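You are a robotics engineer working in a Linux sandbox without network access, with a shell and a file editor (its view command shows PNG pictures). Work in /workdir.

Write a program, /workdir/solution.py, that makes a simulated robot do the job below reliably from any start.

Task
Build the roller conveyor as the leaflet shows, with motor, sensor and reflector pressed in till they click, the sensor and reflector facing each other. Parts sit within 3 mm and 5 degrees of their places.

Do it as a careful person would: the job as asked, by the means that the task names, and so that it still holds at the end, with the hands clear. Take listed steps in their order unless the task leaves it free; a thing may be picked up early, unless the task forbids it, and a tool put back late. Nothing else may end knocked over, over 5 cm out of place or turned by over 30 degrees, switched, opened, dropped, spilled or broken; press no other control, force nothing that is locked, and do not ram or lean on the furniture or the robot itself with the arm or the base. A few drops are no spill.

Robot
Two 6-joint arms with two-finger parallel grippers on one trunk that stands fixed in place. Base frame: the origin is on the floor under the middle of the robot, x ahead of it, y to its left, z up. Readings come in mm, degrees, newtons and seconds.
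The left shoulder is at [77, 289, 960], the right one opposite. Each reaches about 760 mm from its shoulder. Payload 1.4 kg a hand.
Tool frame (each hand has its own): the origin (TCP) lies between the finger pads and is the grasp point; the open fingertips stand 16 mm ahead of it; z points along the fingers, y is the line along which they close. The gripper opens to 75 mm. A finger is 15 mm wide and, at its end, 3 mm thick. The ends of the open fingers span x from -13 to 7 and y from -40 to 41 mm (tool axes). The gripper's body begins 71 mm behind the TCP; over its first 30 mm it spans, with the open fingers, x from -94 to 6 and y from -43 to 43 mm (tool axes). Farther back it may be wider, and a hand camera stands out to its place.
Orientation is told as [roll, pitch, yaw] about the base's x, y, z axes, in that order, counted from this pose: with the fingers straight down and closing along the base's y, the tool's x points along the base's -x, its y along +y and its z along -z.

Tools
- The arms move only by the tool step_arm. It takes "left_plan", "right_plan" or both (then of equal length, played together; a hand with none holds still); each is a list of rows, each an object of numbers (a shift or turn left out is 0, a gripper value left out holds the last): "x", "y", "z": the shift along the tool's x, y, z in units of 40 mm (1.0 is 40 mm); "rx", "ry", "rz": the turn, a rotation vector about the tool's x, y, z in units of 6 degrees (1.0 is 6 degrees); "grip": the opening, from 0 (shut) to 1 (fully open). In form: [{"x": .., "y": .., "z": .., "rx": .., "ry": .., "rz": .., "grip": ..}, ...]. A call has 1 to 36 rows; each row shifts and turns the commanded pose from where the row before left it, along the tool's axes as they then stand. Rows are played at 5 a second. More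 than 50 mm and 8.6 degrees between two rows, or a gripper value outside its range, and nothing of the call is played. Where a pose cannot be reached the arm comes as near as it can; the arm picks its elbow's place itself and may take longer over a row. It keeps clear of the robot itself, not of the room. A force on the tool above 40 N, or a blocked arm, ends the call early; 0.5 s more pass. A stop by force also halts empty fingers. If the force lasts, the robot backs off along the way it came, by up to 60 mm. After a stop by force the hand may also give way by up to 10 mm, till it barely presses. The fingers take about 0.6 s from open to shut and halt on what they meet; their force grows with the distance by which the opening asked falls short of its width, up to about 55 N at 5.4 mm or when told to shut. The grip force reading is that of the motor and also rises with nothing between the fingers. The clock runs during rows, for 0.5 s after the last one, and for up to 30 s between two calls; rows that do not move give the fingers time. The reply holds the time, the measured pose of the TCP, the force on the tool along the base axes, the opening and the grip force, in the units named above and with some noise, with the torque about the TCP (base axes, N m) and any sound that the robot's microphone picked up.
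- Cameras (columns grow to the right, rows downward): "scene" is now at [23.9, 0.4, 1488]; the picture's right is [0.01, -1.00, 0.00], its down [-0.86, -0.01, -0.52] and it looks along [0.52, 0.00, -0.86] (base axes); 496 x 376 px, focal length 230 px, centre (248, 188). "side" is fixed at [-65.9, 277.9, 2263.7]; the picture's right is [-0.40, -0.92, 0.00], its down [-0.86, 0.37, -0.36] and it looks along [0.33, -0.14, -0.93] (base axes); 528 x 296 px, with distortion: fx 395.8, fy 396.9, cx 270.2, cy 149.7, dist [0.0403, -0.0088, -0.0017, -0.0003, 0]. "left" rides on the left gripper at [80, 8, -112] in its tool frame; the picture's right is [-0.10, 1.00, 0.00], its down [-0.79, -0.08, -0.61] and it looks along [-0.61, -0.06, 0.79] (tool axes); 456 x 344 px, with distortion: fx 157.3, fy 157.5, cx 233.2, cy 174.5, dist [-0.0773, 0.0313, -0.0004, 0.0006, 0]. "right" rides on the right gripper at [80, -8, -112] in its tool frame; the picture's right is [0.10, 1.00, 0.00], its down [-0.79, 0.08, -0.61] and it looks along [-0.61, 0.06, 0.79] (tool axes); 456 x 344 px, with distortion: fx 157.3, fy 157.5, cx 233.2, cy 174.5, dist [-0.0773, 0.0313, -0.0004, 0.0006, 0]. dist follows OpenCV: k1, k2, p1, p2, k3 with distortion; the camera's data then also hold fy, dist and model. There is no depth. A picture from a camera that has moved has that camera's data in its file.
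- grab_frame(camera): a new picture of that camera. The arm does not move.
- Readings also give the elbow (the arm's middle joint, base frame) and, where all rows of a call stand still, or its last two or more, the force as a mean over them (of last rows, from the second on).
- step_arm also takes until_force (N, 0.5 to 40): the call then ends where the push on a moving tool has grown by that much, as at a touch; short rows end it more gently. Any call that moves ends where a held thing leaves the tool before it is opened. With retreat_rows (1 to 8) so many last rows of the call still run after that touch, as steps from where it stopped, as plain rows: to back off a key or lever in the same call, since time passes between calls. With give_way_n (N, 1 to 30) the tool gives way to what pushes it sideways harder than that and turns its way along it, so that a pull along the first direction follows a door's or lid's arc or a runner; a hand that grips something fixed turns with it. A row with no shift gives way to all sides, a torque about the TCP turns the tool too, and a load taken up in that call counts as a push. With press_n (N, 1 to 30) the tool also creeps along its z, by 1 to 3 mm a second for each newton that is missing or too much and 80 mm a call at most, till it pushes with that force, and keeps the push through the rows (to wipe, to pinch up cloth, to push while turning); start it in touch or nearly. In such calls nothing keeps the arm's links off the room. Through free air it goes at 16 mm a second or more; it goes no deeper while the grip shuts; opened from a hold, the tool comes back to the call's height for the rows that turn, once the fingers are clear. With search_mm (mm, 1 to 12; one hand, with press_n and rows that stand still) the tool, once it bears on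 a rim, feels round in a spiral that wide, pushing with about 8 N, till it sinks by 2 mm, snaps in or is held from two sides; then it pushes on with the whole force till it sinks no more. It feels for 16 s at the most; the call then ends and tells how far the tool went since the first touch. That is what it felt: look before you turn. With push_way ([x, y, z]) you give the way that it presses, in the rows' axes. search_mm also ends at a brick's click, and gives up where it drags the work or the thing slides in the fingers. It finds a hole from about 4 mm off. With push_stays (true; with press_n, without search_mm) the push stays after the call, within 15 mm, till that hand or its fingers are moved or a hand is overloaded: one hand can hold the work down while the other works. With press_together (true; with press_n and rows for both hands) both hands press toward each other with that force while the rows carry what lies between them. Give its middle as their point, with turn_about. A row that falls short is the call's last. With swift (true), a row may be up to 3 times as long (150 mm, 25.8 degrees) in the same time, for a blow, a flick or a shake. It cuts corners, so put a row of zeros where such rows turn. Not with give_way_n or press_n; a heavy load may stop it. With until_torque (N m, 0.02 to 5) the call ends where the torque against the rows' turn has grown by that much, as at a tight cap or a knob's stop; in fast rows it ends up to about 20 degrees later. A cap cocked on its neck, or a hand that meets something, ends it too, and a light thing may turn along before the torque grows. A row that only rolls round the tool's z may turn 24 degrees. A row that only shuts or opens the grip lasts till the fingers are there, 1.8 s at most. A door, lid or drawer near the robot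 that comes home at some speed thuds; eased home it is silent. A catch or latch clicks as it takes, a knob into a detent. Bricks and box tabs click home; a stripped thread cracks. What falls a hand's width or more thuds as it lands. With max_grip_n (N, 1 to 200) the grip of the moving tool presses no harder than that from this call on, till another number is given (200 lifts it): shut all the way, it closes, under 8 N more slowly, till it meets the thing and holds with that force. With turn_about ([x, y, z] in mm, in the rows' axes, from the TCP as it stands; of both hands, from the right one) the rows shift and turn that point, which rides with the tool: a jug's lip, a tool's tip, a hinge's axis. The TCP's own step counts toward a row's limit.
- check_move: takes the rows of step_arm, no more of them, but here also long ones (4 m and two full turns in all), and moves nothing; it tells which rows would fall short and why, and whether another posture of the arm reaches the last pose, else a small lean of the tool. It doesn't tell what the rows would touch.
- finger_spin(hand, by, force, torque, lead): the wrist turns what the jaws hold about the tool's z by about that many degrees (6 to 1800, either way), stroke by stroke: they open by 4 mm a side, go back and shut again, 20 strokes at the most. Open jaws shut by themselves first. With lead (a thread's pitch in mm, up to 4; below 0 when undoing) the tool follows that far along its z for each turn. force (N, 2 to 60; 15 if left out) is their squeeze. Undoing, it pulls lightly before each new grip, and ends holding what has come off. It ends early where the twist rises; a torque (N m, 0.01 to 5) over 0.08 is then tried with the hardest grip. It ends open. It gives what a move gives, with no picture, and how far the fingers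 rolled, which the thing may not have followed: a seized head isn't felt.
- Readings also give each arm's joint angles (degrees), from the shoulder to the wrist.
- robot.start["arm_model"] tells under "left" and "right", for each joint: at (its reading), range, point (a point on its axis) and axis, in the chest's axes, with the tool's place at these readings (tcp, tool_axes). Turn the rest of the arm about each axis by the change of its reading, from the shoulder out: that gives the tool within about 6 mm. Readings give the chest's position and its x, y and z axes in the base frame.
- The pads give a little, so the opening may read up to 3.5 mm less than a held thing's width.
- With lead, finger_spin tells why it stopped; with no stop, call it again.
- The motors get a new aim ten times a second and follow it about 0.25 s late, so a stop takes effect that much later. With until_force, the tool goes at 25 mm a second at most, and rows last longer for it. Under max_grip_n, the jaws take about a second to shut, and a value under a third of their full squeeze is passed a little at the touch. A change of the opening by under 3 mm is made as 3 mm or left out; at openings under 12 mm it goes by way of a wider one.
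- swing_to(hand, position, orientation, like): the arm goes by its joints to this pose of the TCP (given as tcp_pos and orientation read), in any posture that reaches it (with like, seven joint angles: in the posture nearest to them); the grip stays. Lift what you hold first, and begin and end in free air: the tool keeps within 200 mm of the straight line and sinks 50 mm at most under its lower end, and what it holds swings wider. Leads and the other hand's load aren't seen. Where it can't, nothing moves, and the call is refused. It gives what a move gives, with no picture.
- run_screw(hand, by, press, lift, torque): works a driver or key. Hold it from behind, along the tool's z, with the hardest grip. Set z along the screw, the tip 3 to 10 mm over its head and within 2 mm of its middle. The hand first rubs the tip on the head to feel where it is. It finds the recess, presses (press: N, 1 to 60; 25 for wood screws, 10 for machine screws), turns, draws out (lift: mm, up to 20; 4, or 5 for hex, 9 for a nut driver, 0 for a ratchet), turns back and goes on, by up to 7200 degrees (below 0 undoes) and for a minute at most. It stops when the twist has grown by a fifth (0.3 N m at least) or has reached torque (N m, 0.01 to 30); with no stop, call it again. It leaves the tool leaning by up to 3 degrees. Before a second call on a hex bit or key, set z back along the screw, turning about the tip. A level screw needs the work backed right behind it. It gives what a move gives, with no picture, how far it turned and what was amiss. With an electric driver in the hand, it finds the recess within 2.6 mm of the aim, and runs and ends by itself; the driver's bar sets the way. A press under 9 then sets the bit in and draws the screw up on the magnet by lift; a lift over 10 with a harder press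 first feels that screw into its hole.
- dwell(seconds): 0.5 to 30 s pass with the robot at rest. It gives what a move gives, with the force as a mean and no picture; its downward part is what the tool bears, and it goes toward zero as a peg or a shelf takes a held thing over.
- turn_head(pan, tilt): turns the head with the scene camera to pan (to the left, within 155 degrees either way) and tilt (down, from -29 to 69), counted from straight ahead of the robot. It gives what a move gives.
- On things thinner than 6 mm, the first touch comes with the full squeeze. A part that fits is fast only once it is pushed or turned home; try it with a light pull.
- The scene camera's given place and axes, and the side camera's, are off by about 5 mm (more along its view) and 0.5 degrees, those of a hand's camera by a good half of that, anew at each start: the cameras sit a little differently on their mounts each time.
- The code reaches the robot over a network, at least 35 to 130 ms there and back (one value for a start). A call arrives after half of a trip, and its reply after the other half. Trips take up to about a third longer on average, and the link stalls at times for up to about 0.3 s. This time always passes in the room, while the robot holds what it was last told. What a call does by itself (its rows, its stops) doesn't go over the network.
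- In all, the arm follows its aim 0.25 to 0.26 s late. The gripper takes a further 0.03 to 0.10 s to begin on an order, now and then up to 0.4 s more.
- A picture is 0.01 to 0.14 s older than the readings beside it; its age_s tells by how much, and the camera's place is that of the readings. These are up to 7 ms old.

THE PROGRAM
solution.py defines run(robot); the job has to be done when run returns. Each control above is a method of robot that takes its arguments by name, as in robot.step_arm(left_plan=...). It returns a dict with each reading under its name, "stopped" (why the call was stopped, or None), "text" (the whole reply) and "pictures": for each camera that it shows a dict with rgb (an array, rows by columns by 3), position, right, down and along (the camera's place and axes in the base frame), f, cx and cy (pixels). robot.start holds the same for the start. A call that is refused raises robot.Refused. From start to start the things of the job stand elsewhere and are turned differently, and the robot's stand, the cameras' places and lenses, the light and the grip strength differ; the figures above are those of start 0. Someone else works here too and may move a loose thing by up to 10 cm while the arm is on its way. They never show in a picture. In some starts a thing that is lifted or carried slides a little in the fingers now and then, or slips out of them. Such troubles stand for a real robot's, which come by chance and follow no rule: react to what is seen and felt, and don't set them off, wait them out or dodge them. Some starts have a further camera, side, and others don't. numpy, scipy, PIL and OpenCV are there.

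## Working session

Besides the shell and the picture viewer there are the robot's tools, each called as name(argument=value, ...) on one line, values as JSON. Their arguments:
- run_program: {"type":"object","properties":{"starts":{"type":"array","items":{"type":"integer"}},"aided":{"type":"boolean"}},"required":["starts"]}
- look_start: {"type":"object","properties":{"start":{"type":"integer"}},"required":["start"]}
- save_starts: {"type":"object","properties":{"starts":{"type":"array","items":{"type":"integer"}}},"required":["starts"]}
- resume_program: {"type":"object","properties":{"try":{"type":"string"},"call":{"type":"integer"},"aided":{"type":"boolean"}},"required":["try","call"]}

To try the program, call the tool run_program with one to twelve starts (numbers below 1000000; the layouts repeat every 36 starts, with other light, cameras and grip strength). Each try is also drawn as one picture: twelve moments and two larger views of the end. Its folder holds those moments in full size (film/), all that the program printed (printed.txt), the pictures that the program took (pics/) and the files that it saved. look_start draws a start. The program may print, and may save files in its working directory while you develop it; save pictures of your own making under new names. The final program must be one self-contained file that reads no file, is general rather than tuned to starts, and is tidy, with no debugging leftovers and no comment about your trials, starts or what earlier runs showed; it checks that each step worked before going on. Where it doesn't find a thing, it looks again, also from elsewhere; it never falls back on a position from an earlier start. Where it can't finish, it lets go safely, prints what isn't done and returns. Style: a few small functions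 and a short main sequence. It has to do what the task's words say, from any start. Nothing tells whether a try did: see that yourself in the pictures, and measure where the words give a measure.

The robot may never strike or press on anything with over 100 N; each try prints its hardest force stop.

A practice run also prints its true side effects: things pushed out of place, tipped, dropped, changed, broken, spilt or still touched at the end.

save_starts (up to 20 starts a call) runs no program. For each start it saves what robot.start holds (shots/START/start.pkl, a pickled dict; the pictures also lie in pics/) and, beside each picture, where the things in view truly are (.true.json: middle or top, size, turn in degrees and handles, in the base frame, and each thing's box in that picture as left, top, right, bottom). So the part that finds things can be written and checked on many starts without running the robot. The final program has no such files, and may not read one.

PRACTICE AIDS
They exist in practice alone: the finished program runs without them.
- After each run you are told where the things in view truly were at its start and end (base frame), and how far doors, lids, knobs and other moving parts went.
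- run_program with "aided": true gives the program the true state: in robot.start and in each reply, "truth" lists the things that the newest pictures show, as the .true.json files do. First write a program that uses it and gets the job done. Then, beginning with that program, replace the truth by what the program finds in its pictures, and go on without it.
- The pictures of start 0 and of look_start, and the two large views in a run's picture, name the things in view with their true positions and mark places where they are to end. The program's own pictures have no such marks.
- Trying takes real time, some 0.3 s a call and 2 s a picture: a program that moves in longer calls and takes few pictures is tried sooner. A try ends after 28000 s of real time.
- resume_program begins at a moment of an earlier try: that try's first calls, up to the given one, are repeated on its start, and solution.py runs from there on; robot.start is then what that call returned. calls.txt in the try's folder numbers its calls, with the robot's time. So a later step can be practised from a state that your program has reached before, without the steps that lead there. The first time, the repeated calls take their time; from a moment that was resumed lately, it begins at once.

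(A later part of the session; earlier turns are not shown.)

run_program(starts=[1,7,13,14,17,21,23,24,27,31,32,35], aided=true)

```text
start 1: the program ran to its end; ended at 149 s after 84 calls; force stops 0; side effects: none; picture: runs/015_start1/film.png
truly, at the start (base frame, mm): conveyor bed middle [348.0, 99.0, 752.0], turned 172.0 degrees; side frame middle [405.0, 369.0, 775.0], turned -85.0 degrees; guide rail middle [231.0, 402.0, 748.0], turned -79.0 degrees; side frame middle [592.0, 405.0, 775.0], turned 31.0 degrees; guide rail middle [284.0, 374.0, 748.0], turned -93.0 degrees; drive roller middle [296.0, -331.0, 759.0], turned -95.0 degrees; steel roller middle [478.0, -445.0, 751.0], turned -160.0 degrees; steel roller middle [352.0, -71.0, 751.0], turned -100.0 degrees; steel roller middle [191.0, -189.0, 751.0], turned 16.0 degrees; steel roller middle [420.0, -451.0, 751.0], turned -179.0 degrees; end stop middle [597.0, -336.0, 770.0], turned -125.0 degrees; gear motor middle [545.0, -232.0, 754.0], turned 54.0 degrees; light sensor middle [449.0, -193.0, 800.0], turned -104.0 degrees; reflector middle [433.0, -256.0, 800.0], turned -104.0 degrees; roller cradle middle [300.0, -286.0, 746.0], turned -95.0 degrees; post stand middle [440.0, -225.0, 749.0], turned -104.0 degrees
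truly, at the end (base frame, mm): conveyor bed middle [348.0, 99.0, 752.0], turned 172.0 degrees; side frame middle [405.0, 369.0, 775.0], turned -85.0 degrees; guide rail middle [231.0, 402.0, 748.0], turned -79.0 degrees; side frame middle [592.0, 405.0, 775.0], turned 31.0 degrees; guide rail middle [284.0, 374.0, 748.0], turned -93.0 degrees; drive roller middle [296.0, -331.0, 759.0], turned -95.0 degrees; steel roller middle [478.0, -445.0, 751.0], turned -160.0 degrees; steel roller middle [352.0, -71.0, 751.0], turned -100.0 degrees; steel roller middle [191.0, -189.0, 751.0], turned 16.0 degrees; steel roller middle [420.0, -451.0, 751.0], turned -179.0 degrees; end stop middle [597.0, -336.0, 770.0], turned -125.0 degrees; gear motor middle [545.0, -232.0, 754.0], turned 54.0 degrees; light sensor middle [449.0, -193.0, 800.0], turned -104.0 degrees; reflector middle [433.0, -256.0, 800.0], turned -104.0 degrees; roller cradle middle [300.0, -286.0, 746.0], turned -95.0 degrees
[3.55 0.71] [6.95 1.43] 4

start 7: the program ran to its end; ended at 141 s after 84 calls; force stops 0; side effects: none; picture: runs/015_start7/film.png
truly, at the start (base frame, mm): conveyor bed middle [468.0, 194.0, 752.0], turned -2.0 degrees; side frame middle [499.0, 461.0, 775.0], turned -89.0 degrees; guide rail middle [412.0, 429.0, 748.0], turned 88.0 degrees; side frame middle [694.0, 501.0, 775.0], turned -176.0 degrees; guide rail middle [306.0, 535.0, 748.0], turned 100.0 degrees; drive roller middle [329.0, -168.0, 751.0], turned -4.0 degrees; steel roller middle [279.0, -96.0, 751.0], turned -7.0 degrees; steel roller middle [639.0, -360.0, 751.0], turned 25.0 degrees; steel roller middle [530.0, -338.0, 751.0], turned -139.0 degrees; steel roller middle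 [668.0, -237.0, 751.0], turned -161.0 degrees; end stop middle [544.0, -228.0, 770.0], turned -104.0 degrees; gear motor middle [351.0, 20.0, 754.0], turned 142.0 degrees; light sensor middle [575.0, -79.0, 800.0], turned -112.0 degrees; reflector middle [550.0, -139.0, 800.0], turned -112.0 degrees; roller cradle middle [415.0, -145.0, 746.0], turned -90.0 degrees
truly, at the end (base frame, mm): conveyor bed middle [468.0, 194.0, 752.0], turned -2.0 degrees; side frame middle [499.0, 461.0, 775.0], turned -89.0 degrees; guide rail middle [412.0, 429.0, 748.0], turned 88.0 degrees; side frame middle [694.0, 501.0, 775.0], turned -176.0 degrees; guide rail middle [306.0, 535.0, 748.0], turned 100.0 degrees; drive roller middle [329.0, -168.0, 751.0], turned -4.0 degrees; steel roller middle [279.0, -96.0, 751.0], turned -7.0 degrees; steel roller middle [639.0, -360.0, 751.0], turned 25.0 degrees; steel roller middle [530.0, -338.0, 751.0], turned -139.0 degrees; steel roller middle [668.0, -237.0, 751.0], turned -161.0 degrees; end stop middle [544.0, -228.0, 770.0], turned -104.0 degrees; gear motor middle [351.0, 20.0, 754.0], turned 142.0 degrees; light sensor middle [575.0, -79.0, 800.0], turned -112.0 degrees; reflector middle [550.0, -139.0, 800.0], turned -112.0 degrees
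[3.85 0.74] [7.63 1.88] 4

start 13: the program ran to its end; ended at 145 s after 84 calls; force stops 0; side effects: none; picture: runs/015_start13/film.png
truly, at the start (base frame, mm): conveyor bed middle [274.0, 180.0, 752.0], turned -93.0 degrees; side frame middle [390.0, 471.0, 775.0], turned -86.0 degrees; guide rail middle [284.0, 453.0, 748.0], turned 72.0 degrees; side frame middle [596.0, 495.0, 775.0], turned -170.0 degrees; guide rail middle [211.0, 534.0, 748.0], turned 94.0 degrees; drive roller middle [221.0, -46.0, 751.0], turned 163.0 degrees; steel roller middle [634.0, -211.0, 751.0], turned -103.0 degrees; steel roller middle [322.0, -346.0, 751.0], turned 60.0 degrees; steel roller middle [504.0, 22.0, 751.0], turned 47.0 degrees; steel roller middle [628.0, -127.0, 751.0], turned 76.0 degrees; end stop middle [496.0, -281.0, 770.0], turned -113.0 degrees; gear motor middle [480.0, 130.0, 754.0], turned -53.0 degrees; light sensor middle [466.0, -112.0, 800.0], turned -99.0 degrees; reflector middle [455.0, -176.0, 800.0], turned -99.0 degrees; roller cradle middle [315.0, -145.0, 746.0], turned -90.0 degrees; conveyor leaflet middle [670.0, 151.0, 873.0], turned -92.0 degrees
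truly, at the end (base frame, mm): conveyor bed middle [274.0, 180.0, 752.0], turned -93.0 degrees; side frame middle [390.0, 471.0, 775.0], turned -86.0 degrees; guide rail middle [284.0, 453.0, 748.0], turned 72.0 degrees; side frame middle [596.0, 495.0, 775.0], turned -170.0 degrees; guide rail middle [211.0, 534.0, 748.0], turned 94.0 degrees; drive roller middle [221.0, -46.0, 751.0], turned 163.0 degrees; steel roller middle [634.0, -211.0, 751.0], turned -103.0 degrees; steel roller middle [322.0, -346.0, 751.0], turned 60.0 degrees; steel roller middle [504.0, 22.0, 751.0], turned 47.0 degrees; steel roller middle [628.0, -127.0, 751.0], turned 76.0 degrees; end stop middle [496.0, -281.0, 770.0], turned -113.0 degrees; gear motor middle [480.0, 130.0, 754.0], turned -53.0 degrees; light sensor middle [466.0, -112.0, 800.0], turned -99.0 degrees; reflector middle [455.0, -176.0, 800.0], turned -99.0 degrees
[4.27 0.69] [9.   1.45] 4

start 14: the program ran to its end; ended at 130 s after 84 calls; force stops 0; side effects: none; picture: runs/015_start14/film.png
truly, at the start (base frame, mm): conveyor bed middle [515.0, 98.0, 752.0], turned -92.0 degrees; side frame middle [455.0, 451.0, 775.0], turned -108.0 degrees; guide rail middle [359.0, 254.0, 748.0], turned -91.0 degrees; side frame middle [725.0, 411.0, 775.0], turned -17.0 degrees; guide rail middle [296.0, 242.0, 748.0], turned 84.0 degrees; drive roller middle [292.0, -74.0, 751.0], turned 158.0 degrees; steel roller middle [396.0, -413.0, 751.0], turned -56.0 degrees; steel roller middle [327.0, 57.0, 751.0], turned -13.0 degrees; steel roller middle [420.0, -146.0, 759.0], turned -79.0 degrees; steel roller middle [312.0, -194.0, 751.0], turned 24.0 degrees; end stop middle [608.0,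 -381.0, 770.0], turned -77.0 degrees; gear motor middle [726.0, -323.0, 754.0], turned -48.0 degrees; light sensor middle [546.0, -202.0, 800.0], turned -90.0 degrees; reflector middle [546.0, -267.0, 800.0], turned -90.0 degrees; roller cradle middle [428.0, -188.0, 746.0], turned -79.0 degrees; post stand middle [546.0, -234.0, 749.0], turned -90.0 degrees
truly, at the end (base frame, mm): conveyor bed middle [515.0, 98.0, 752.0], turned -92.0 degrees; side frame middle [455.0, 451.0, 775.0], turned -108.0 degrees; guide rail middle [359.0, 254.0, 748.0], turned -91.0 degrees; side frame middle [725.0, 411.0, 775.0], turned -17.0 degrees; guide rail middle [296.0, 242.0, 748.0], turned 84.0 degrees; drive roller middle [292.0, -74.0, 751.0], turned 158.0 degrees; steel roller middle [396.0, -413.0, 751.0], turned -56.0 degrees; steel roller middle [327.0, 57.0, 751.0], turned -13.0 degrees; steel roller middle [420.0, -146.0, 759.0], turned -79.0 degrees; steel roller middle [312.0, -194.0, 751.0], turned 24.0 degrees; end stop middle [608.0, -381.0, 770.0], turned -77.0 degrees; gear motor middle [726.0, -323.0, 754.0], turned -48.0 degrees; light sensor middle [546.0, -202.0, 800.0], turned -90.0 degrees; reflector middle [546.0, -267.0, 800.0], turned -90.0 degrees
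[3.83 0.72] [7.72 1.42] 4

start 17: the program ran to its end; ended at 137 s after 84 calls; force stops 0; side effects: none; picture: runs/015_start17/film.png
truly, at the start (base frame, mm): conveyor bed middle [454.0, 113.0, 752.0], turned -167.0 degrees; side frame middle [520.0, 423.0, 775.0], turned -86.0 degrees; guide rail middle [362.0, 455.0, 748.0], turned -96.0 degrees; side frame middle [607.0, 412.0, 775.0], turned -83.0 degrees; guide rail middle [449.0, 422.0, 748.0], turned -97.0 degrees; drive roller middle [296.0, -162.0, 751.0], turned -24.0 degrees; steel roller middle [405.0, -248.0, 759.0], turned -93.0 degrees; steel roller middle [415.0, -72.0, 759.0], turned -93.0 degrees; steel roller middle [708.0, -277.0, 751.0], turned -171.0 degrees; steel roller middle [427.0, -472.0, 751.0], turned 5.0 degrees; end stop middle [575.0, -364.0, 770.0], turned -95.0 degrees; gear motor middle [585.0, -107.0, 754.0], turned -81.0 degrees; light sensor middle [516.0, -81.0, 800.0], turned -89.0 degrees; reflector middle [517.0, -146.0, 800.0], turned -89.0 degrees; roller cradle middle [410.0, -158.0, 746.0], turned -93.0 degrees; post stand middle [516.0, -113.0, 749.0], turned -89.0 degrees
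truly, at the end (base frame, mm): conveyor bed middle [454.0, 113.0, 752.0], turned -167.0 degrees; side frame middle [520.0, 423.0, 775.0], turned -86.0 degrees; guide rail middle [362.0, 455.0, 748.0], turned -96.0 degrees; side frame middle [607.0, 412.0, 775.0], turned -83.0 degrees; guide rail middle [449.0, 422.0, 748.0], turned -97.0 degrees; drive roller middle [296.0, -162.0, 751.0], turned -24.0 degrees; steel roller middle [405.0, -248.0, 759.0], turned -93.0 degrees; steel roller middle [415.0, -72.0, 759.0], turned -93.0 degrees; steel roller middle [708.0, -277.0, 751.0], turned -171.0 degrees; steel roller middle [427.0, -472.0, 751.0], turned 5.0 degrees; end stop middle [575.0, -364.0, 770.0], turned -95.0 degrees; gear motor middle [585.0, -107.0, 754.0], turned -81.0 degrees; light sensor middle [516.0, -81.0, 800.0], turned -89.0 degrees; reflector middle [517.0, -146.0, 800.0], turned -89.0 degrees
[4.05 0.93] [8.49 1.87] 5

start 21: the program ran to its end; ended at 147 s after 84 calls; force stops 0; side effects: none; picture: runs/015_start21/film.png
truly, at the start (base frame, mm): conveyor bed middle [459.0, 127.0, 752.0], turned -169.0 degrees; side frame middle [543.0, 509.0, 775.0], turned 78.0 degrees; guide rail middle [337.0, 404.0, 748.0], turned 48.0 degrees; side frame middle [633.0, 548.0, 775.0], turned -100.0 degrees; guide rail middle [463.0, 383.0, 748.0], turned 96.0 degrees; drive roller middle [404.0, -433.0, 751.0], turned -178.0 degrees; steel roller middle [296.0, -151.0, 751.0], turned -12.0 degrees; steel roller middle [506.0, -111.0, 751.0], turned 178.0 degrees; steel roller middle [414.0, -142.0, 759.0], turned -94.0 degrees; steel roller middle [319.0, -378.0, 751.0], turned -140.0 degrees; end stop middle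 [655.0, -283.0, 770.0], turned -115.0 degrees; gear motor middle [669.0, -208.0, 754.0], turned -155.0 degrees; light sensor middle [581.0, -70.0, 800.0], turned -92.0 degrees; reflector middle [578.0, -135.0, 800.0], turned -92.0 degrees; roller cradle middle [411.0, -184.0, 746.0], turned -94.0 degrees
truly, at the end (base frame, mm): conveyor bed middle [459.0, 127.0, 752.0], turned -169.0 degrees; side frame middle [543.0, 509.0, 775.0], turned 78.0 degrees; guide rail middle [337.0, 404.0, 748.0], turned 48.0 degrees; side frame middle [633.0, 548.0, 775.0], turned -100.0 degrees; guide rail middle [463.0, 383.0, 748.0], turned 96.0 degrees; drive roller middle [404.0, -433.0, 751.0], turned -178.0 degrees; steel roller middle [296.0, -151.0, 751.0], turned -12.0 degrees; steel roller middle [506.0, -111.0, 751.0], turned 178.0 degrees; steel roller middle [414.0, -142.0, 759.0], turned -94.0 degrees; steel roller middle [319.0, -378.0, 751.0], turned -140.0 degrees; end stop middle [655.0, -283.0, 770.0], turned -115.0 degrees; gear motor middle [669.0, -208.0, 754.0], turned -155.0 degrees; light sensor middle [581.0, -70.0, 800.0], turned -92.0 degrees; reflector middle [564.0, -131.0, 800.0], turned -92.0 degrees
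[4.04 0.71] [8.9 1.5] 4

start 23: the program ran to its end; ended at 135 s after 84 calls; force stops 0; side effects: none; picture: runs/015_start23/film.png
truly, at the start (base frame, mm): conveyor bed middle [512.0, 57.0, 752.0], turned -95.0 degrees; side frame middle [431.0, 435.0, 775.0], turned -93.0 degrees; guide rail middle [298.0, 353.0, 748.0], turned 99.0 degrees; side frame middle [696.0, 449.0, 775.0], turned -61.0 degrees; guide rail middle [370.0, 339.0, 748.0], turned 87.0 degrees; drive roller middle [560.0, -448.0, 751.0], turned 20.0 degrees; steel roller middle [296.0, -295.0, 751.0], turned 169.0 degrees; steel roller middle [315.0, -41.0, 751.0], turned -153.0 degrees; steel roller middle [432.0, -182.0, 759.0], turned -88.0 degrees; steel roller middle [707.0, -328.0, 751.0], turned 103.0 degrees; end stop middle [559.0, -344.0, 770.0], turned -97.0 degrees; gear motor middle [627.0, -216.0, 754.0], turned 34.0 degrees; light sensor middle [545.0, -201.0, 800.0], turned -101.0 degrees; reflector middle [533.0, -265.0, 800.0], turned -101.0 degrees; roller cradle middle [433.0, -224.0, 746.0], turned -88.0 degrees; post stand middle [539.0, -233.0, 749.0], turned -101.0 degrees
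truly, at the end (base frame, mm): conveyor bed middle [512.0, 57.0, 752.0], turned -95.0 degrees; side frame middle [431.0, 435.0, 775.0], turned -93.0 degrees; guide rail middle [298.0, 353.0, 748.0], turned 99.0 degrees; side frame middle [696.0, 449.0, 775.0], turned -61.0 degrees; guide rail middle [370.0, 339.0, 748.0], turned 87.0 degrees; drive roller middle [560.0, -448.0, 751.0], turned 20.0 degrees; steel roller middle [296.0, -295.0, 751.0], turned 169.0 degrees; steel roller middle [315.0, -41.0, 751.0], turned -153.0 degrees; steel roller middle [432.0, -182.0, 759.0], turned -88.0 degrees; steel roller middle [707.0, -328.0, 751.0], turned 103.0 degrees; end stop middle [559.0, -344.0, 770.0], turned -97.0 degrees; gear motor middle [627.0, -216.0, 754.0], turned 34.0 degrees; light sensor middle [545.0, -201.0, 800.0], turned -101.0 degrees; reflector middle [533.0, -265.0, 800.0], turned -101.0 degrees
[3.65 0.76] [8.27 1.65] 4

start 24: the program ran to its end; ended at 131 s after 84 calls; force stops 0; side effects: none; picture: runs/015_start24/film.png
truly, at the start (base frame, mm): conveyor bed middle [517.0, 199.0, 752.0], turned -86.0 degrees; side frame middle [445.0, 500.0, 775.0], turned -100.0 degrees; guide rail middle [340.0, 426.0, 748.0], turned 76.0 degrees; side frame middle [624.0, 504.0, 775.0], turned 20.0 degrees; guide rail middle [327.0, 223.0, 748.0], turned -74.0 degrees; drive roller middle [328.0, 46.0, 751.0], turned 177.0 degrees; steel roller middle [391.0, -260.0, 759.0], turned -80.0 degrees; steel roller middle [710.0, -179.0, 751.0], turned -77.0 degrees; steel roller middle [466.0, -135.0, 751.0], turned 176.0 degrees; steel roller middle [284.0, 56.0, 751.0], turned -3.0 degrees; end stop middle [625.0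, -266.0, 770.0], turned -74.0 degrees; gear motor middle [591.0, 16.0, 757.0], turned -84.0 degrees; light sensor middle [539.0, -123.0, 800.0], turned -93.0 degrees; reflector middle [535.0, -188.0, 800.0], turned -93.0 degrees; roller cradle middle [376.0, -172.0, 746.0], turned -80.0 degrees; post stand middle [537.0, -156.0, 749.0], turned -93.0 degrees
truly, at the end (base frame, mm): conveyor bed middle [517.0, 199.0, 752.0], turned -86.0 degrees; side frame middle [445.0, 500.0, 775.0], turned -100.0 degrees; guide rail middle [340.0, 426.0, 748.0], turned 76.0 degrees; side frame middle [624.0, 504.0, 775.0], turned 20.0 degrees; guide rail middle [327.0, 223.0, 748.0], turned -74.0 degrees; drive roller middle [328.0, 46.0, 751.0], turned 177.0 degrees; steel roller middle [391.0, -260.0, 759.0], turned -80.0 degrees; steel roller middle [710.0, -179.0, 751.0], turned -77.0 degrees; steel roller middle [466.0, -135.0, 751.0], turned 176.0 degrees; steel roller middle [284.0, 56.0, 751.0], turned -3.0 degrees; end stop middle [625.0, -266.0, 770.0], turned -74.0 degrees; gear motor middle [591.0, 16.0, 757.0], turned -84.0 degrees; light sensor middle [539.0, -123.0, 800.0], turned -93.0 degrees; reflector middle [535.0, -188.0, 800.0], turned -93.0 degrees
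[3.38 0.64] [7.18 1.54] 4

start 27: the program ran to its end; ended at 137 s after 84 calls; force stops 0; side effects: none; picture: runs/015_start27/film.png
truly, at the start (base frame, mm): conveyor bed middle [520.0, 163.0, 752.0], turned -91.0 degrees; side frame middle [480.0, 471.0, 775.0], turned -86.0 degrees; guide rail middle [325.0, 469.0, 748.0], turned 53.0 degrees; side frame middle [590.0, 443.0, 775.0], turned -77.0 degrees; guide rail middle [423.0, 515.0, 748.0], turned 94.0 degrees; drive roller middle [425.0, -186.0, 759.0], turned -84.0 degrees; steel roller middle [598.0, -329.0, 751.0], turned 93.0 degrees; steel roller middle [303.0, 13.0, 751.0], turned 27.0 degrees; steel roller middle [321.0, -171.0, 751.0], turned -172.0 degrees; steel roller middle [488.0, -366.0, 751.0], turned 22.0 degrees; end stop middle [569.0, -277.0, 770.0], turned -101.0 degrees; gear motor middle [626.0, -110.0, 754.0], turned 111.0 degrees; light sensor middle [536.0, -96.0, 800.0], turned -89.0 degrees; reflector middle [537.0, -161.0, 800.0], turned -89.0 degrees; roller cradle middle [421.0, -141.0, 746.0], turned -84.0 degrees
truly, at the end (base frame, mm): conveyor bed middle [520.0, 163.0, 752.0], turned -91.0 degrees; side frame middle [480.0, 471.0, 775.0], turned -86.0 degrees; guide rail middle [325.0, 469.0, 748.0], turned 53.0 degrees; side frame middle [590.0, 443.0, 775.0], turned -77.0 degrees; guide rail middle [423.0, 515.0, 748.0], turned 94.0 degrees; drive roller middle [425.0, -186.0, 759.0], turned -84.0 degrees; steel roller middle [598.0, -329.0, 751.0], turned 93.0 degrees; steel roller middle [303.0, 13.0, 751.0], turned 27.0 degrees; steel roller middle [321.0, -171.0, 751.0], turned -172.0 degrees; steel roller middle [488.0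, -366.0, 751.0], turned 22.0 degrees; end stop middle [569.0, -277.0, 770.0], turned -101.0 degrees; gear motor middle [626.0, -110.0, 754.0], turned 111.0 degrees; light sensor middle [536.0, -96.0, 800.0], turned -89.0 degrees; reflector middle [537.0, -161.0, 800.0], turned -89.0 degrees
[3.43 0.61] [7.  1.3] 4

start 31: the program ran to its end; ended at 141 s after 84 calls; force stops 0; side effects: none; picture: runs/015_start31/film.png
truly, at the start (base frame, mm): conveyor bed middle [443.0, -8.0, 752.0], turned 157.0 degrees; side frame middle [451.0, 367.0, 775.0], turned -102.0 degrees; guide rail middle [356.0, 332.0, 748.0], turned 80.0 degrees; side frame middle [703.0, 390.0, 775.0], turned -39.0 degrees; guide rail middle [293.0, 281.0, 748.0], turned -87.0 degrees; drive roller middle [301.0, -276.0, 751.0], turned 179.0 degrees; steel roller middle [656.0, -470.0, 751.0], turned -46.0 degrees; steel roller middle [372.0, -492.0, 751.0], turned 51.0 degrees; steel roller middle [707.0, -290.0, 751.0], turned 25.0 degrees; steel roller middle [415.0, -296.0, 759.0], turned -90.0 degrees; end stop middle [589.0, -391.0, 770.0], turned -92.0 degrees; gear motor middle [503.0, -456.0, 754.0], turned 2.0 degrees; light sensor middle [531.0, -269.0, 800.0], turned -77.0 degrees; reflector middle [545.0, -332.0, 800.0], turned -77.0 degrees; roller cradle middle [415.0, -295.0, 746.0], turned -90.0 degrees; post stand middle [538.0, -300.0, 749.0], turned -77.0 degrees
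truly, at the end (base frame, mm): conveyor bed middle [443.0, -8.0, 752.0], turned 157.0 degrees; side frame middle [451.0, 367.0, 775.0], turned -102.0 degrees; guide rail middle [356.0, 332.0, 748.0], turned 80.0 degrees; side frame middle [703.0, 390.0, 775.0], turned -39.0 degrees; guide rail middle [293.0, 281.0, 748.0], turned -87.0 degrees; drive roller middle [301.0, -276.0, 751.0], turned 179.0 degrees; steel roller middle [656.0, -470.0, 751.0], turned -46.0 degrees; steel roller middle [372.0, -492.0, 751.0], turned 51.0 degrees; steel roller middle [707.0, -290.0, 751.0], turned 25.0 degrees; steel roller middle [415.0, -296.0, 759.0], turned -90.0 degrees; end stop middle [589.0, -391.0, 770.0], turned -92.0 degrees; gear motor middle [503.0, -456.0, 754.0], turned 2.0 degrees; light sensor middle [531.0, -269.0, 800.0], turned -77.0 degrees; reflector middle [545.0, -332.0, 800.0], turned -77.0 degrees; roller cradle middle [415.0, -295.0, 746.0], turned -90.0 degrees
[3.95 0.67] [7.8  1.28] 4

start 32: the program ran to its end; ended at 143 s after 84 calls; force stops 0; side effects: none; picture: runs/015_start32/film.png
truly, at the start (base frame, mm): conveyor bed middle [431.0, 158.0, 752.0], turned -86.0 degrees; side frame middle [432.0, 489.0, 775.0], turned -92.0 degrees; guide rail middle [259.0, 256.0, 748.0], turned -73.0 degrees; side frame middle [668.0, 569.0, 775.0], turned -111.0 degrees; guide rail middle [346.0, 466.0, 748.0], turned -96.0 degrees; drive roller middle [259.0, -163.0, 751.0], turned -22.0 degrees; steel roller middle [481.0, -341.0, 751.0], turned 141.0 degrees; steel roller middle [375.0, -41.0, 759.0], turned -87.0 degrees; steel roller middle [377.0, -85.0, 759.0], turned -87.0 degrees; steel roller middle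 [614.0, -138.0, 751.0], turned -173.0 degrees; end stop middle [552.0, -247.0, 770.0], turned -68.0 degrees; gear motor middle [250.0, 88.0, 754.0], turned -74.0 degrees; light sensor middle [523.0, -83.0, 800.0], turned -97.0 degrees; reflector middle [514.0, -148.0, 800.0], turned -97.0 degrees; roller cradle middle [379.0, -127.0, 746.0], turned -87.0 degrees; post stand middle [518.0, -115.0, 749.0], turned -97.0 degrees
truly, at the end (base frame, mm): conveyor bed middle [431.0, 158.0, 752.0], turned -86.0 degrees; side frame middle [432.0, 489.0, 775.0], turned -92.0 degrees; guide rail middle [259.0, 256.0, 748.0], turned -73.0 degrees; side frame middle [668.0, 569.0, 775.0], turned -111.0 degrees; guide rail middle [346.0, 466.0, 748.0], turned -96.0 degrees; drive roller middle [259.0, -163.0, 751.0], turned -22.0 degrees; steel roller middle [481.0, -341.0, 751.0], turned 141.0 degrees; steel roller middle [375.0, -41.0, 759.0], turned -87.0 degrees; steel roller middle [377.0, -85.0, 759.0], turned -87.0 degrees; steel roller middle [614.0, -138.0, 751.0], turned -173.0 degrees; end stop middle [552.0, -247.0, 770.0], turned -68.0 degrees; gear motor middle [250.0, 88.0, 754.0], turned -74.0 degrees; light sensor middle [509.0, -80.0, 800.0], turned -97.0 degrees; reflector middle [514.0, -148.0, 800.0], turned -97.0 degrees
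[3.8  0.77] [9.37 1.48] 4

start 35: the program ran to its end; ended at 138 s after 84 calls; force stops 0; side effects: none; picture: runs/015_start35/film.png
truly, at the start (base frame, mm): conveyor bed middle [485.0, -55.0, 752.0], turned -92.0 degrees; side frame middle [479.0, 239.0, 775.0], turned -90.0 degrees; guide rail middle [353.0, 294.0, 748.0], turned -67.0 degrees; side frame middle [629.0, 374.0, 775.0], turned -25.0 degrees; guide rail middle [305.0, 58.0, 748.0], turned 87.0 degrees; drive roller middle [292.0, -419.0, 751.0], turned 168.0 degrees; steel roller middle [668.0, -355.0, 751.0], turned 3.0 degrees; steel roller middle [387.0, -293.0, 759.0], turned -84.0 degrees; steel roller middle [691.0, -463.0, 751.0], turned -127.0 degrees; steel roller middle [279.0, -151.0, 751.0], turned -4.0 degrees; end stop middle [552.0, -475.0, 770.0], turned -76.0 degrees; gear motor middle [563.0, -230.0, 757.0], turned -90.0 degrees; light sensor middle [550.0, -292.0, 800.0], turned -86.0 degrees; reflector middle [554.0, -357.0, 800.0], turned -86.0 degrees; roller cradle middle [396.0, -379.0, 746.0], turned -84.0 degrees; post stand middle [551.0, -325.0, 749.0], turned -86.0 degrees
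truly, at the end (base frame, mm): conveyor bed middle [485.0, -55.0, 752.0], turned -92.0 degrees; side frame middle [479.0, 239.0, 775.0], turned -90.0 degrees; guide rail middle [353.0, 294.0, 748.0], turned -67.0 degrees; side frame middle [629.0, 374.0, 775.0], turned -25.0 degrees; guide rail middle [305.0, 58.0, 748.0], turned 87.0 degrees; drive roller middle [292.0, -419.0, 751.0], turned 168.0 degrees; steel roller middle [668.0, -355.0, 751.0], turned 3.0 degrees; steel roller middle [387.0, -293.0, 759.0], turned -84.0 degrees; steel roller middle [691.0, -463.0, 751.0], turned -127.0 degrees; steel roller middle [279.0, -151.0, 751.0], turned -4.0 degrees; end stop middle [552.0, -475.0, 770.0], turned -76.0 degrees; gear motor middle [563.0, -230.0, 757.0], turned -90.0 degrees; light sensor middle [550.0, -292.0, 800.0], turned -86.0 degrees; reflector middle [554.0, -357.0, 800.0], turned -86.0 degrees; roller cradle middle [396.0, -379.0, 746.0], turned -84.0 degrees
[4.16 0.75] [9.13 1.71] 4
```

```bash
cd /workdir; ls; ls src dev
```

```text
dev
pics
runs
shots
solution.py
src
start0
view
dev:
__pycache__
aid.py
ba.py
build.py
c1.py
c2.py
c3.py
c4.py
c5.py
c6.py
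c7.py
c8.py
c9.py
close.py
core.py
draw.py
f1.py
f2.py
kerr.pkl
kin.py
lay.py
m0.py
m1.py
m2.py
m3.py
m4.py
m5.py
m6.py
o_frame.pkl
o_ller.pkl
o_otor.pkl
o_rail.pkl
o_stop.pkl
pl1.py
plot.py
rec.py
run_survey.py
s1.py
s2.py
s3.py
s4.py
s5.py
s6.py
s7.py
sheet.py
sight.pkl
sight2.pkl
t1.py
t2.py
t3.py
t4.py
t5.py
up.py
vis.py

src:
p1_base.py
p2_arm.py
p3_shapes.py
p4_plan.py
p5_vision.py
p6_hand.py
```

```bash
cd /workdir; cat src/p1_base.py src/p2_arm.py
```

```text
"""Build the roller conveyor of the leaflet with two arms and their hand cameras."""
import copy
import itertools
from collections import namedtuple

import cv2
import numpy as np
from numpy.linalg import inv, norm

cv2.setNumThreads(1)

TABLE = 740.0
DOWN = np.diag([-1.0, 1.0, -1.0, 1.0])     # tool axes with the fingers straight down


class Trouble(Exception):
    """A step did not work."""


# ---------------------------------------------------------------- poses (4 x 4, mm and degrees)

def shift(x=0.0, y=0.0, z=0.0):
    x, y, z = np.broadcast_arrays(x, y, z)
    T = np.tile(np.eye(4), x.shape + (1, 1))
    T[..., :3, 3] = np.stack([x, y, z], -1)
    return T


def turn(axis, degrees):
    a = np.radians(degrees)
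    i, j = ('xyz'.index(axis) + 1) % 3, ('xyz'.index(axis) + 2) % 3
    T = np.tile(np.eye(4), np.shape(a) + (1, 1))
    T[..., i, i] = T[..., j, j] = np.cos(a)
    T[..., j, i], T[..., i, j] = np.sin(a), -np.sin(a)
    return T


def flat(x, y, z, yaw):
    return shift(x, y, z) @ turn('z', yaw)


def twist(v):
    """The pose of a small motion: shift in mm, rotation vector in radians."""
    T = shift(*v[:3])
    T[:3, :3] = cv2.Rodrigues(np.array(v[3:], float))[0]
    return T


def untwist(T):
    return np.r_[T[:3, 3], cv2.Rodrigues(np.ascontiguousarray(T[:3, :3]))[0].ravel()]


def apply(T, points):
    return points @ np.swapaxes(T[..., :3, :3], -1, -2) + T[..., None, :3, 3]


def yaw_of(T):
    return np.degrees(np.arctan2(T[..., 1, 0], T[..., 0, 0]))


def gap(A, B):
    """How far apart two poses are, in mm and in degrees."""
    d = untwist(inv(A) @ B)
    return norm(d[:3]), np.degrees(norm(d[3:]))


# ---------------------------------------------------------------- the arms

class Chain:
    """Kinematics of one arm. Joints count alike for both arms, from the upright reference posture."""

    REFERENCE = np.array([0, 0, 90, 90, 90, 0.0])
    USED = [0, 1, 3, 4, 5, 6]

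    def __init__(self, start, side):
        model = start['arm_model'][side]
        points, axes = (np.array(model[k], float)[self.USED] for k in ('point', 'axis'))
        points += start['chest position']
        tcp = np.add(model['tcp'], start['chest position'])
        for i, angle in enumerate(self.REFERENCE - np.array(model['at'])[self.USED]):
            R = cv2.Rodrigues(axes[i] * np.radians(angle))[0]
            tcp = R @ (tcp - points[i]) + points[i]
            points[i + 1:] = (points[i + 1:] - points[i]) @ R.T + points[i]
            axes[i + 1:] = axes[i + 1:] @ R.T
        self.sign = np.sign(axes.sum(1))
        self.base = np.r_[points[0, :2], points[1, 2]]
        self.place = shift(*self.base)
        wrist = np.r_[points[3, :2], points[4, 2]]
        self.links = np.diff([self.base, points[1], points[2], points[3], wrist, tcp], axis=0) * [1, 0, 1]
        self.low, self.high = np.sort(self.joints(np.array(model['range']).T), axis=0)

    def joints(self, reading):
        return (np.array(reading)[..., self.USED] - self.REFERENCE) * self.sign

    def frames(self, q):
        """The frames of the six joints and of the tool."""
        q = np.asarray(q, float)
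        T, out = self.place, []
        for i, (axis, link) in enumerate(zip('zyyyxz', [np.zeros(3), *self.links[:4], np.zeros(3)])):
            T = T @ shift(*link) @ turn(axis, q[..., i])
            out.append(T)
        return np.stack(out + [T @ shift(*self.links[4]) @ DOWN], -3)

    def pose(self, q):
        return self.frames(q)[..., 6, :, :]

    def solve(self, T):
        """Joint angles for tool poses, NaN where the arm is too short."""
        W = inv(self.place) @ T @ DOWN @ shift(*-self.links[4])
        x, y, z = np.moveaxis(W[..., :3, 3], -1, 0)
        heading = np.arctan2(y, x)
        M = turn('z', -np.degrees(heading)) @ W
        pitch = np.arctan2(M[..., 0, 2], M[..., 2, 2])
        r = np.hypot(x, y) - self.links[0, 0] - self.links[3, 2] * np.sin(pitch)
        z = z - self.links[3, 2] * np.cos(pitch)
        a, b = norm(self.links[1]), norm(self.links[2])
        with np.errstate(invalid='ignore'):
            bend = np.arccos((r * r + z * z - a * a - b * b) / (2 * a * b))
        shoulder = np.arctan2(r, z) - np.arctan2(b * np.sin(bend), a + b * np.cos(bend))
        elbow = bend - np.arctan2(self.links[2, 0], self.links[2, 2])
        return np.degrees(np.stack([heading, shoulder, elbow, pitch - shoulder - elbow,
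                                    -np.arcsin(np.clip(M[..., 1, 2], -1, 1)),
                                    np.arctan2(M[..., 1, 0], M[..., 1, 1])], -1))

    def levers(self, q, point):
        """Rows of [motion of the point in mm, axis] for a radian of each joint."""
        F = self.frames(q)[..., :6, :, :]
        axes = np.stack([F[..., i, :3, k] for i, k in enumerate([2, 1, 1, 1, 0, 2])], -2)
        return np.concatenate([np.cross(axes, np.asarray(point)[..., None, :] - F[..., :3, 3]), axes], -1)


class Drive:
    """Moves one arm's joints, as they are read. Friction makes each joint trail its aim by a band."""

    def __init__(self, robot, side):
        self.robot, self.side = robot, side
        self.model = Chain(robot.start, side)
        self.read(robot.start)
        self.aim = self.q
        self.bias = np.zeros(6)      # the middle of the band, from the reading

    def read(self, reply):
        roll, pitch, yaw = reply[self.side + '_orientation']
        T = shift(*reply[self.side + '_tcp_pos']) @ turn('z', yaw) @ turn('y', pitch) @ turn('x', roll) @ DOWN
        rough, fine = self.model.joints(reply[self.side + '_joint angles']), self.model.solve(T)
        self.q = fine if np.abs(fine - rough).max() < 0.3 else rough
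        self.width, self.reply = reply[self.side + '_grip_width'], reply

    @property
    def band(self):
        reach = norm(self.model.frames(self.q)[3, :2, 3] - self.model.base[:2])
        return np.array([0.3, np.interp(reach, (270, 450), (0.95, 1.3)), 0.7, 0.62, 0.58, 0.5])

    def swing(self, q):
        """Go to these joints through free air; afterwards the aim is known exactly."""
        T = self.model.pose(q) @ DOWN
        angles = np.degrees([np.arctan2(T[2, 1], T[2, 2]), -np.arcsin(T[2, 0]), np.arctan2(T[1, 0], T[0, 0])])
        self.read(self.robot.swing_to(hand=self.side, position=T[:3, 3].tolist(), orientation=angles.tolist()))
        self.aim, self.bias = q, np.zeros(6)

    def play(self, aims, opening=None, **options):
        """Send the aim through these joint vectors, one row each or more where a step is too long."""
        rows, last = [], self.aim
        for aim in aims:
            poses = self.model.pose(np.linspace(last, aim, 9))
            mm, degrees = 8 * np.max([gap(A, B) for A, B in zip(poses, poses[1:])], 0)
            count = int(max(mm / 45, degrees / 8, np.abs(aim - last).max() / 9)) + 1
            rows += list(np.linspace(last, aim, count + 1)[1:])
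            last = aim
        for first in range(0, len(rows), 36):
            part = np.array([self.aim] + rows[first:first + 36])
            poses = self.model.pose(part)
            steps = [untwist(T) / np.repeat([40, np.radians(6)], 3) for T in inv(poses[:-1]) @ poses[1:]]
            plan = [dict(zip(('x', 'y', 'z', 'rx', 'ry', 'rz'), s.tolist())) for s in steps]
            if opening is not None:
                plan[0]['grip'] = float(opening) / 75
            self.read(self.robot.step_arm(**{self.side + '_plan': plan}, **options))
            self.aim = part[-1]
            if self.reply['stopped']:
                self.aim = self.q + self.bias
                raise Trouble(f'the {self.side} arm was stopped: {self.reply["stopped"]}')

    def follow(self, path, opening=None, free=True):
        """Lead the joints along a path, each aim ahead of its joint by the band. In free air, learn where that lies."""
        band, before, last, aims = self.band, self.q, self.q, []
        lead = np.clip(self.aim - self.bias - self.q, -0.8 * band, 0.8 * band)
        stretch = path[-1] - [self.q, *path][-2]
        easing = [path[-1] - stretch * rest / np.abs(stretch).max() for rest in (3, 1, 0.3) if 1.4 * rest < np.abs(stretch).max()]
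        for q in [*path[:-1], *easing, path[-1]]:
            goes = np.abs(q - last) > [0.03, 0.04, 0.04, 0.06, 0.06, 0.08]
            lead, last = np.where(goes, np.sign(q - last) * band, lead), np.where(goes, q, last)
            aims.append(last + lead + self.bias)
        self.play(aims + aims[-1:], opening)
        if free:
            ahead = self.aim - self.q
            went = ((self.q - before) * lead > 0) & (np.abs(self.q - before) > 0.1) & (np.abs(lead) >= band)
            self.bias = np.where(went, ahead - lead, np.clip(self.bias, ahead - band, ahead + band))
```

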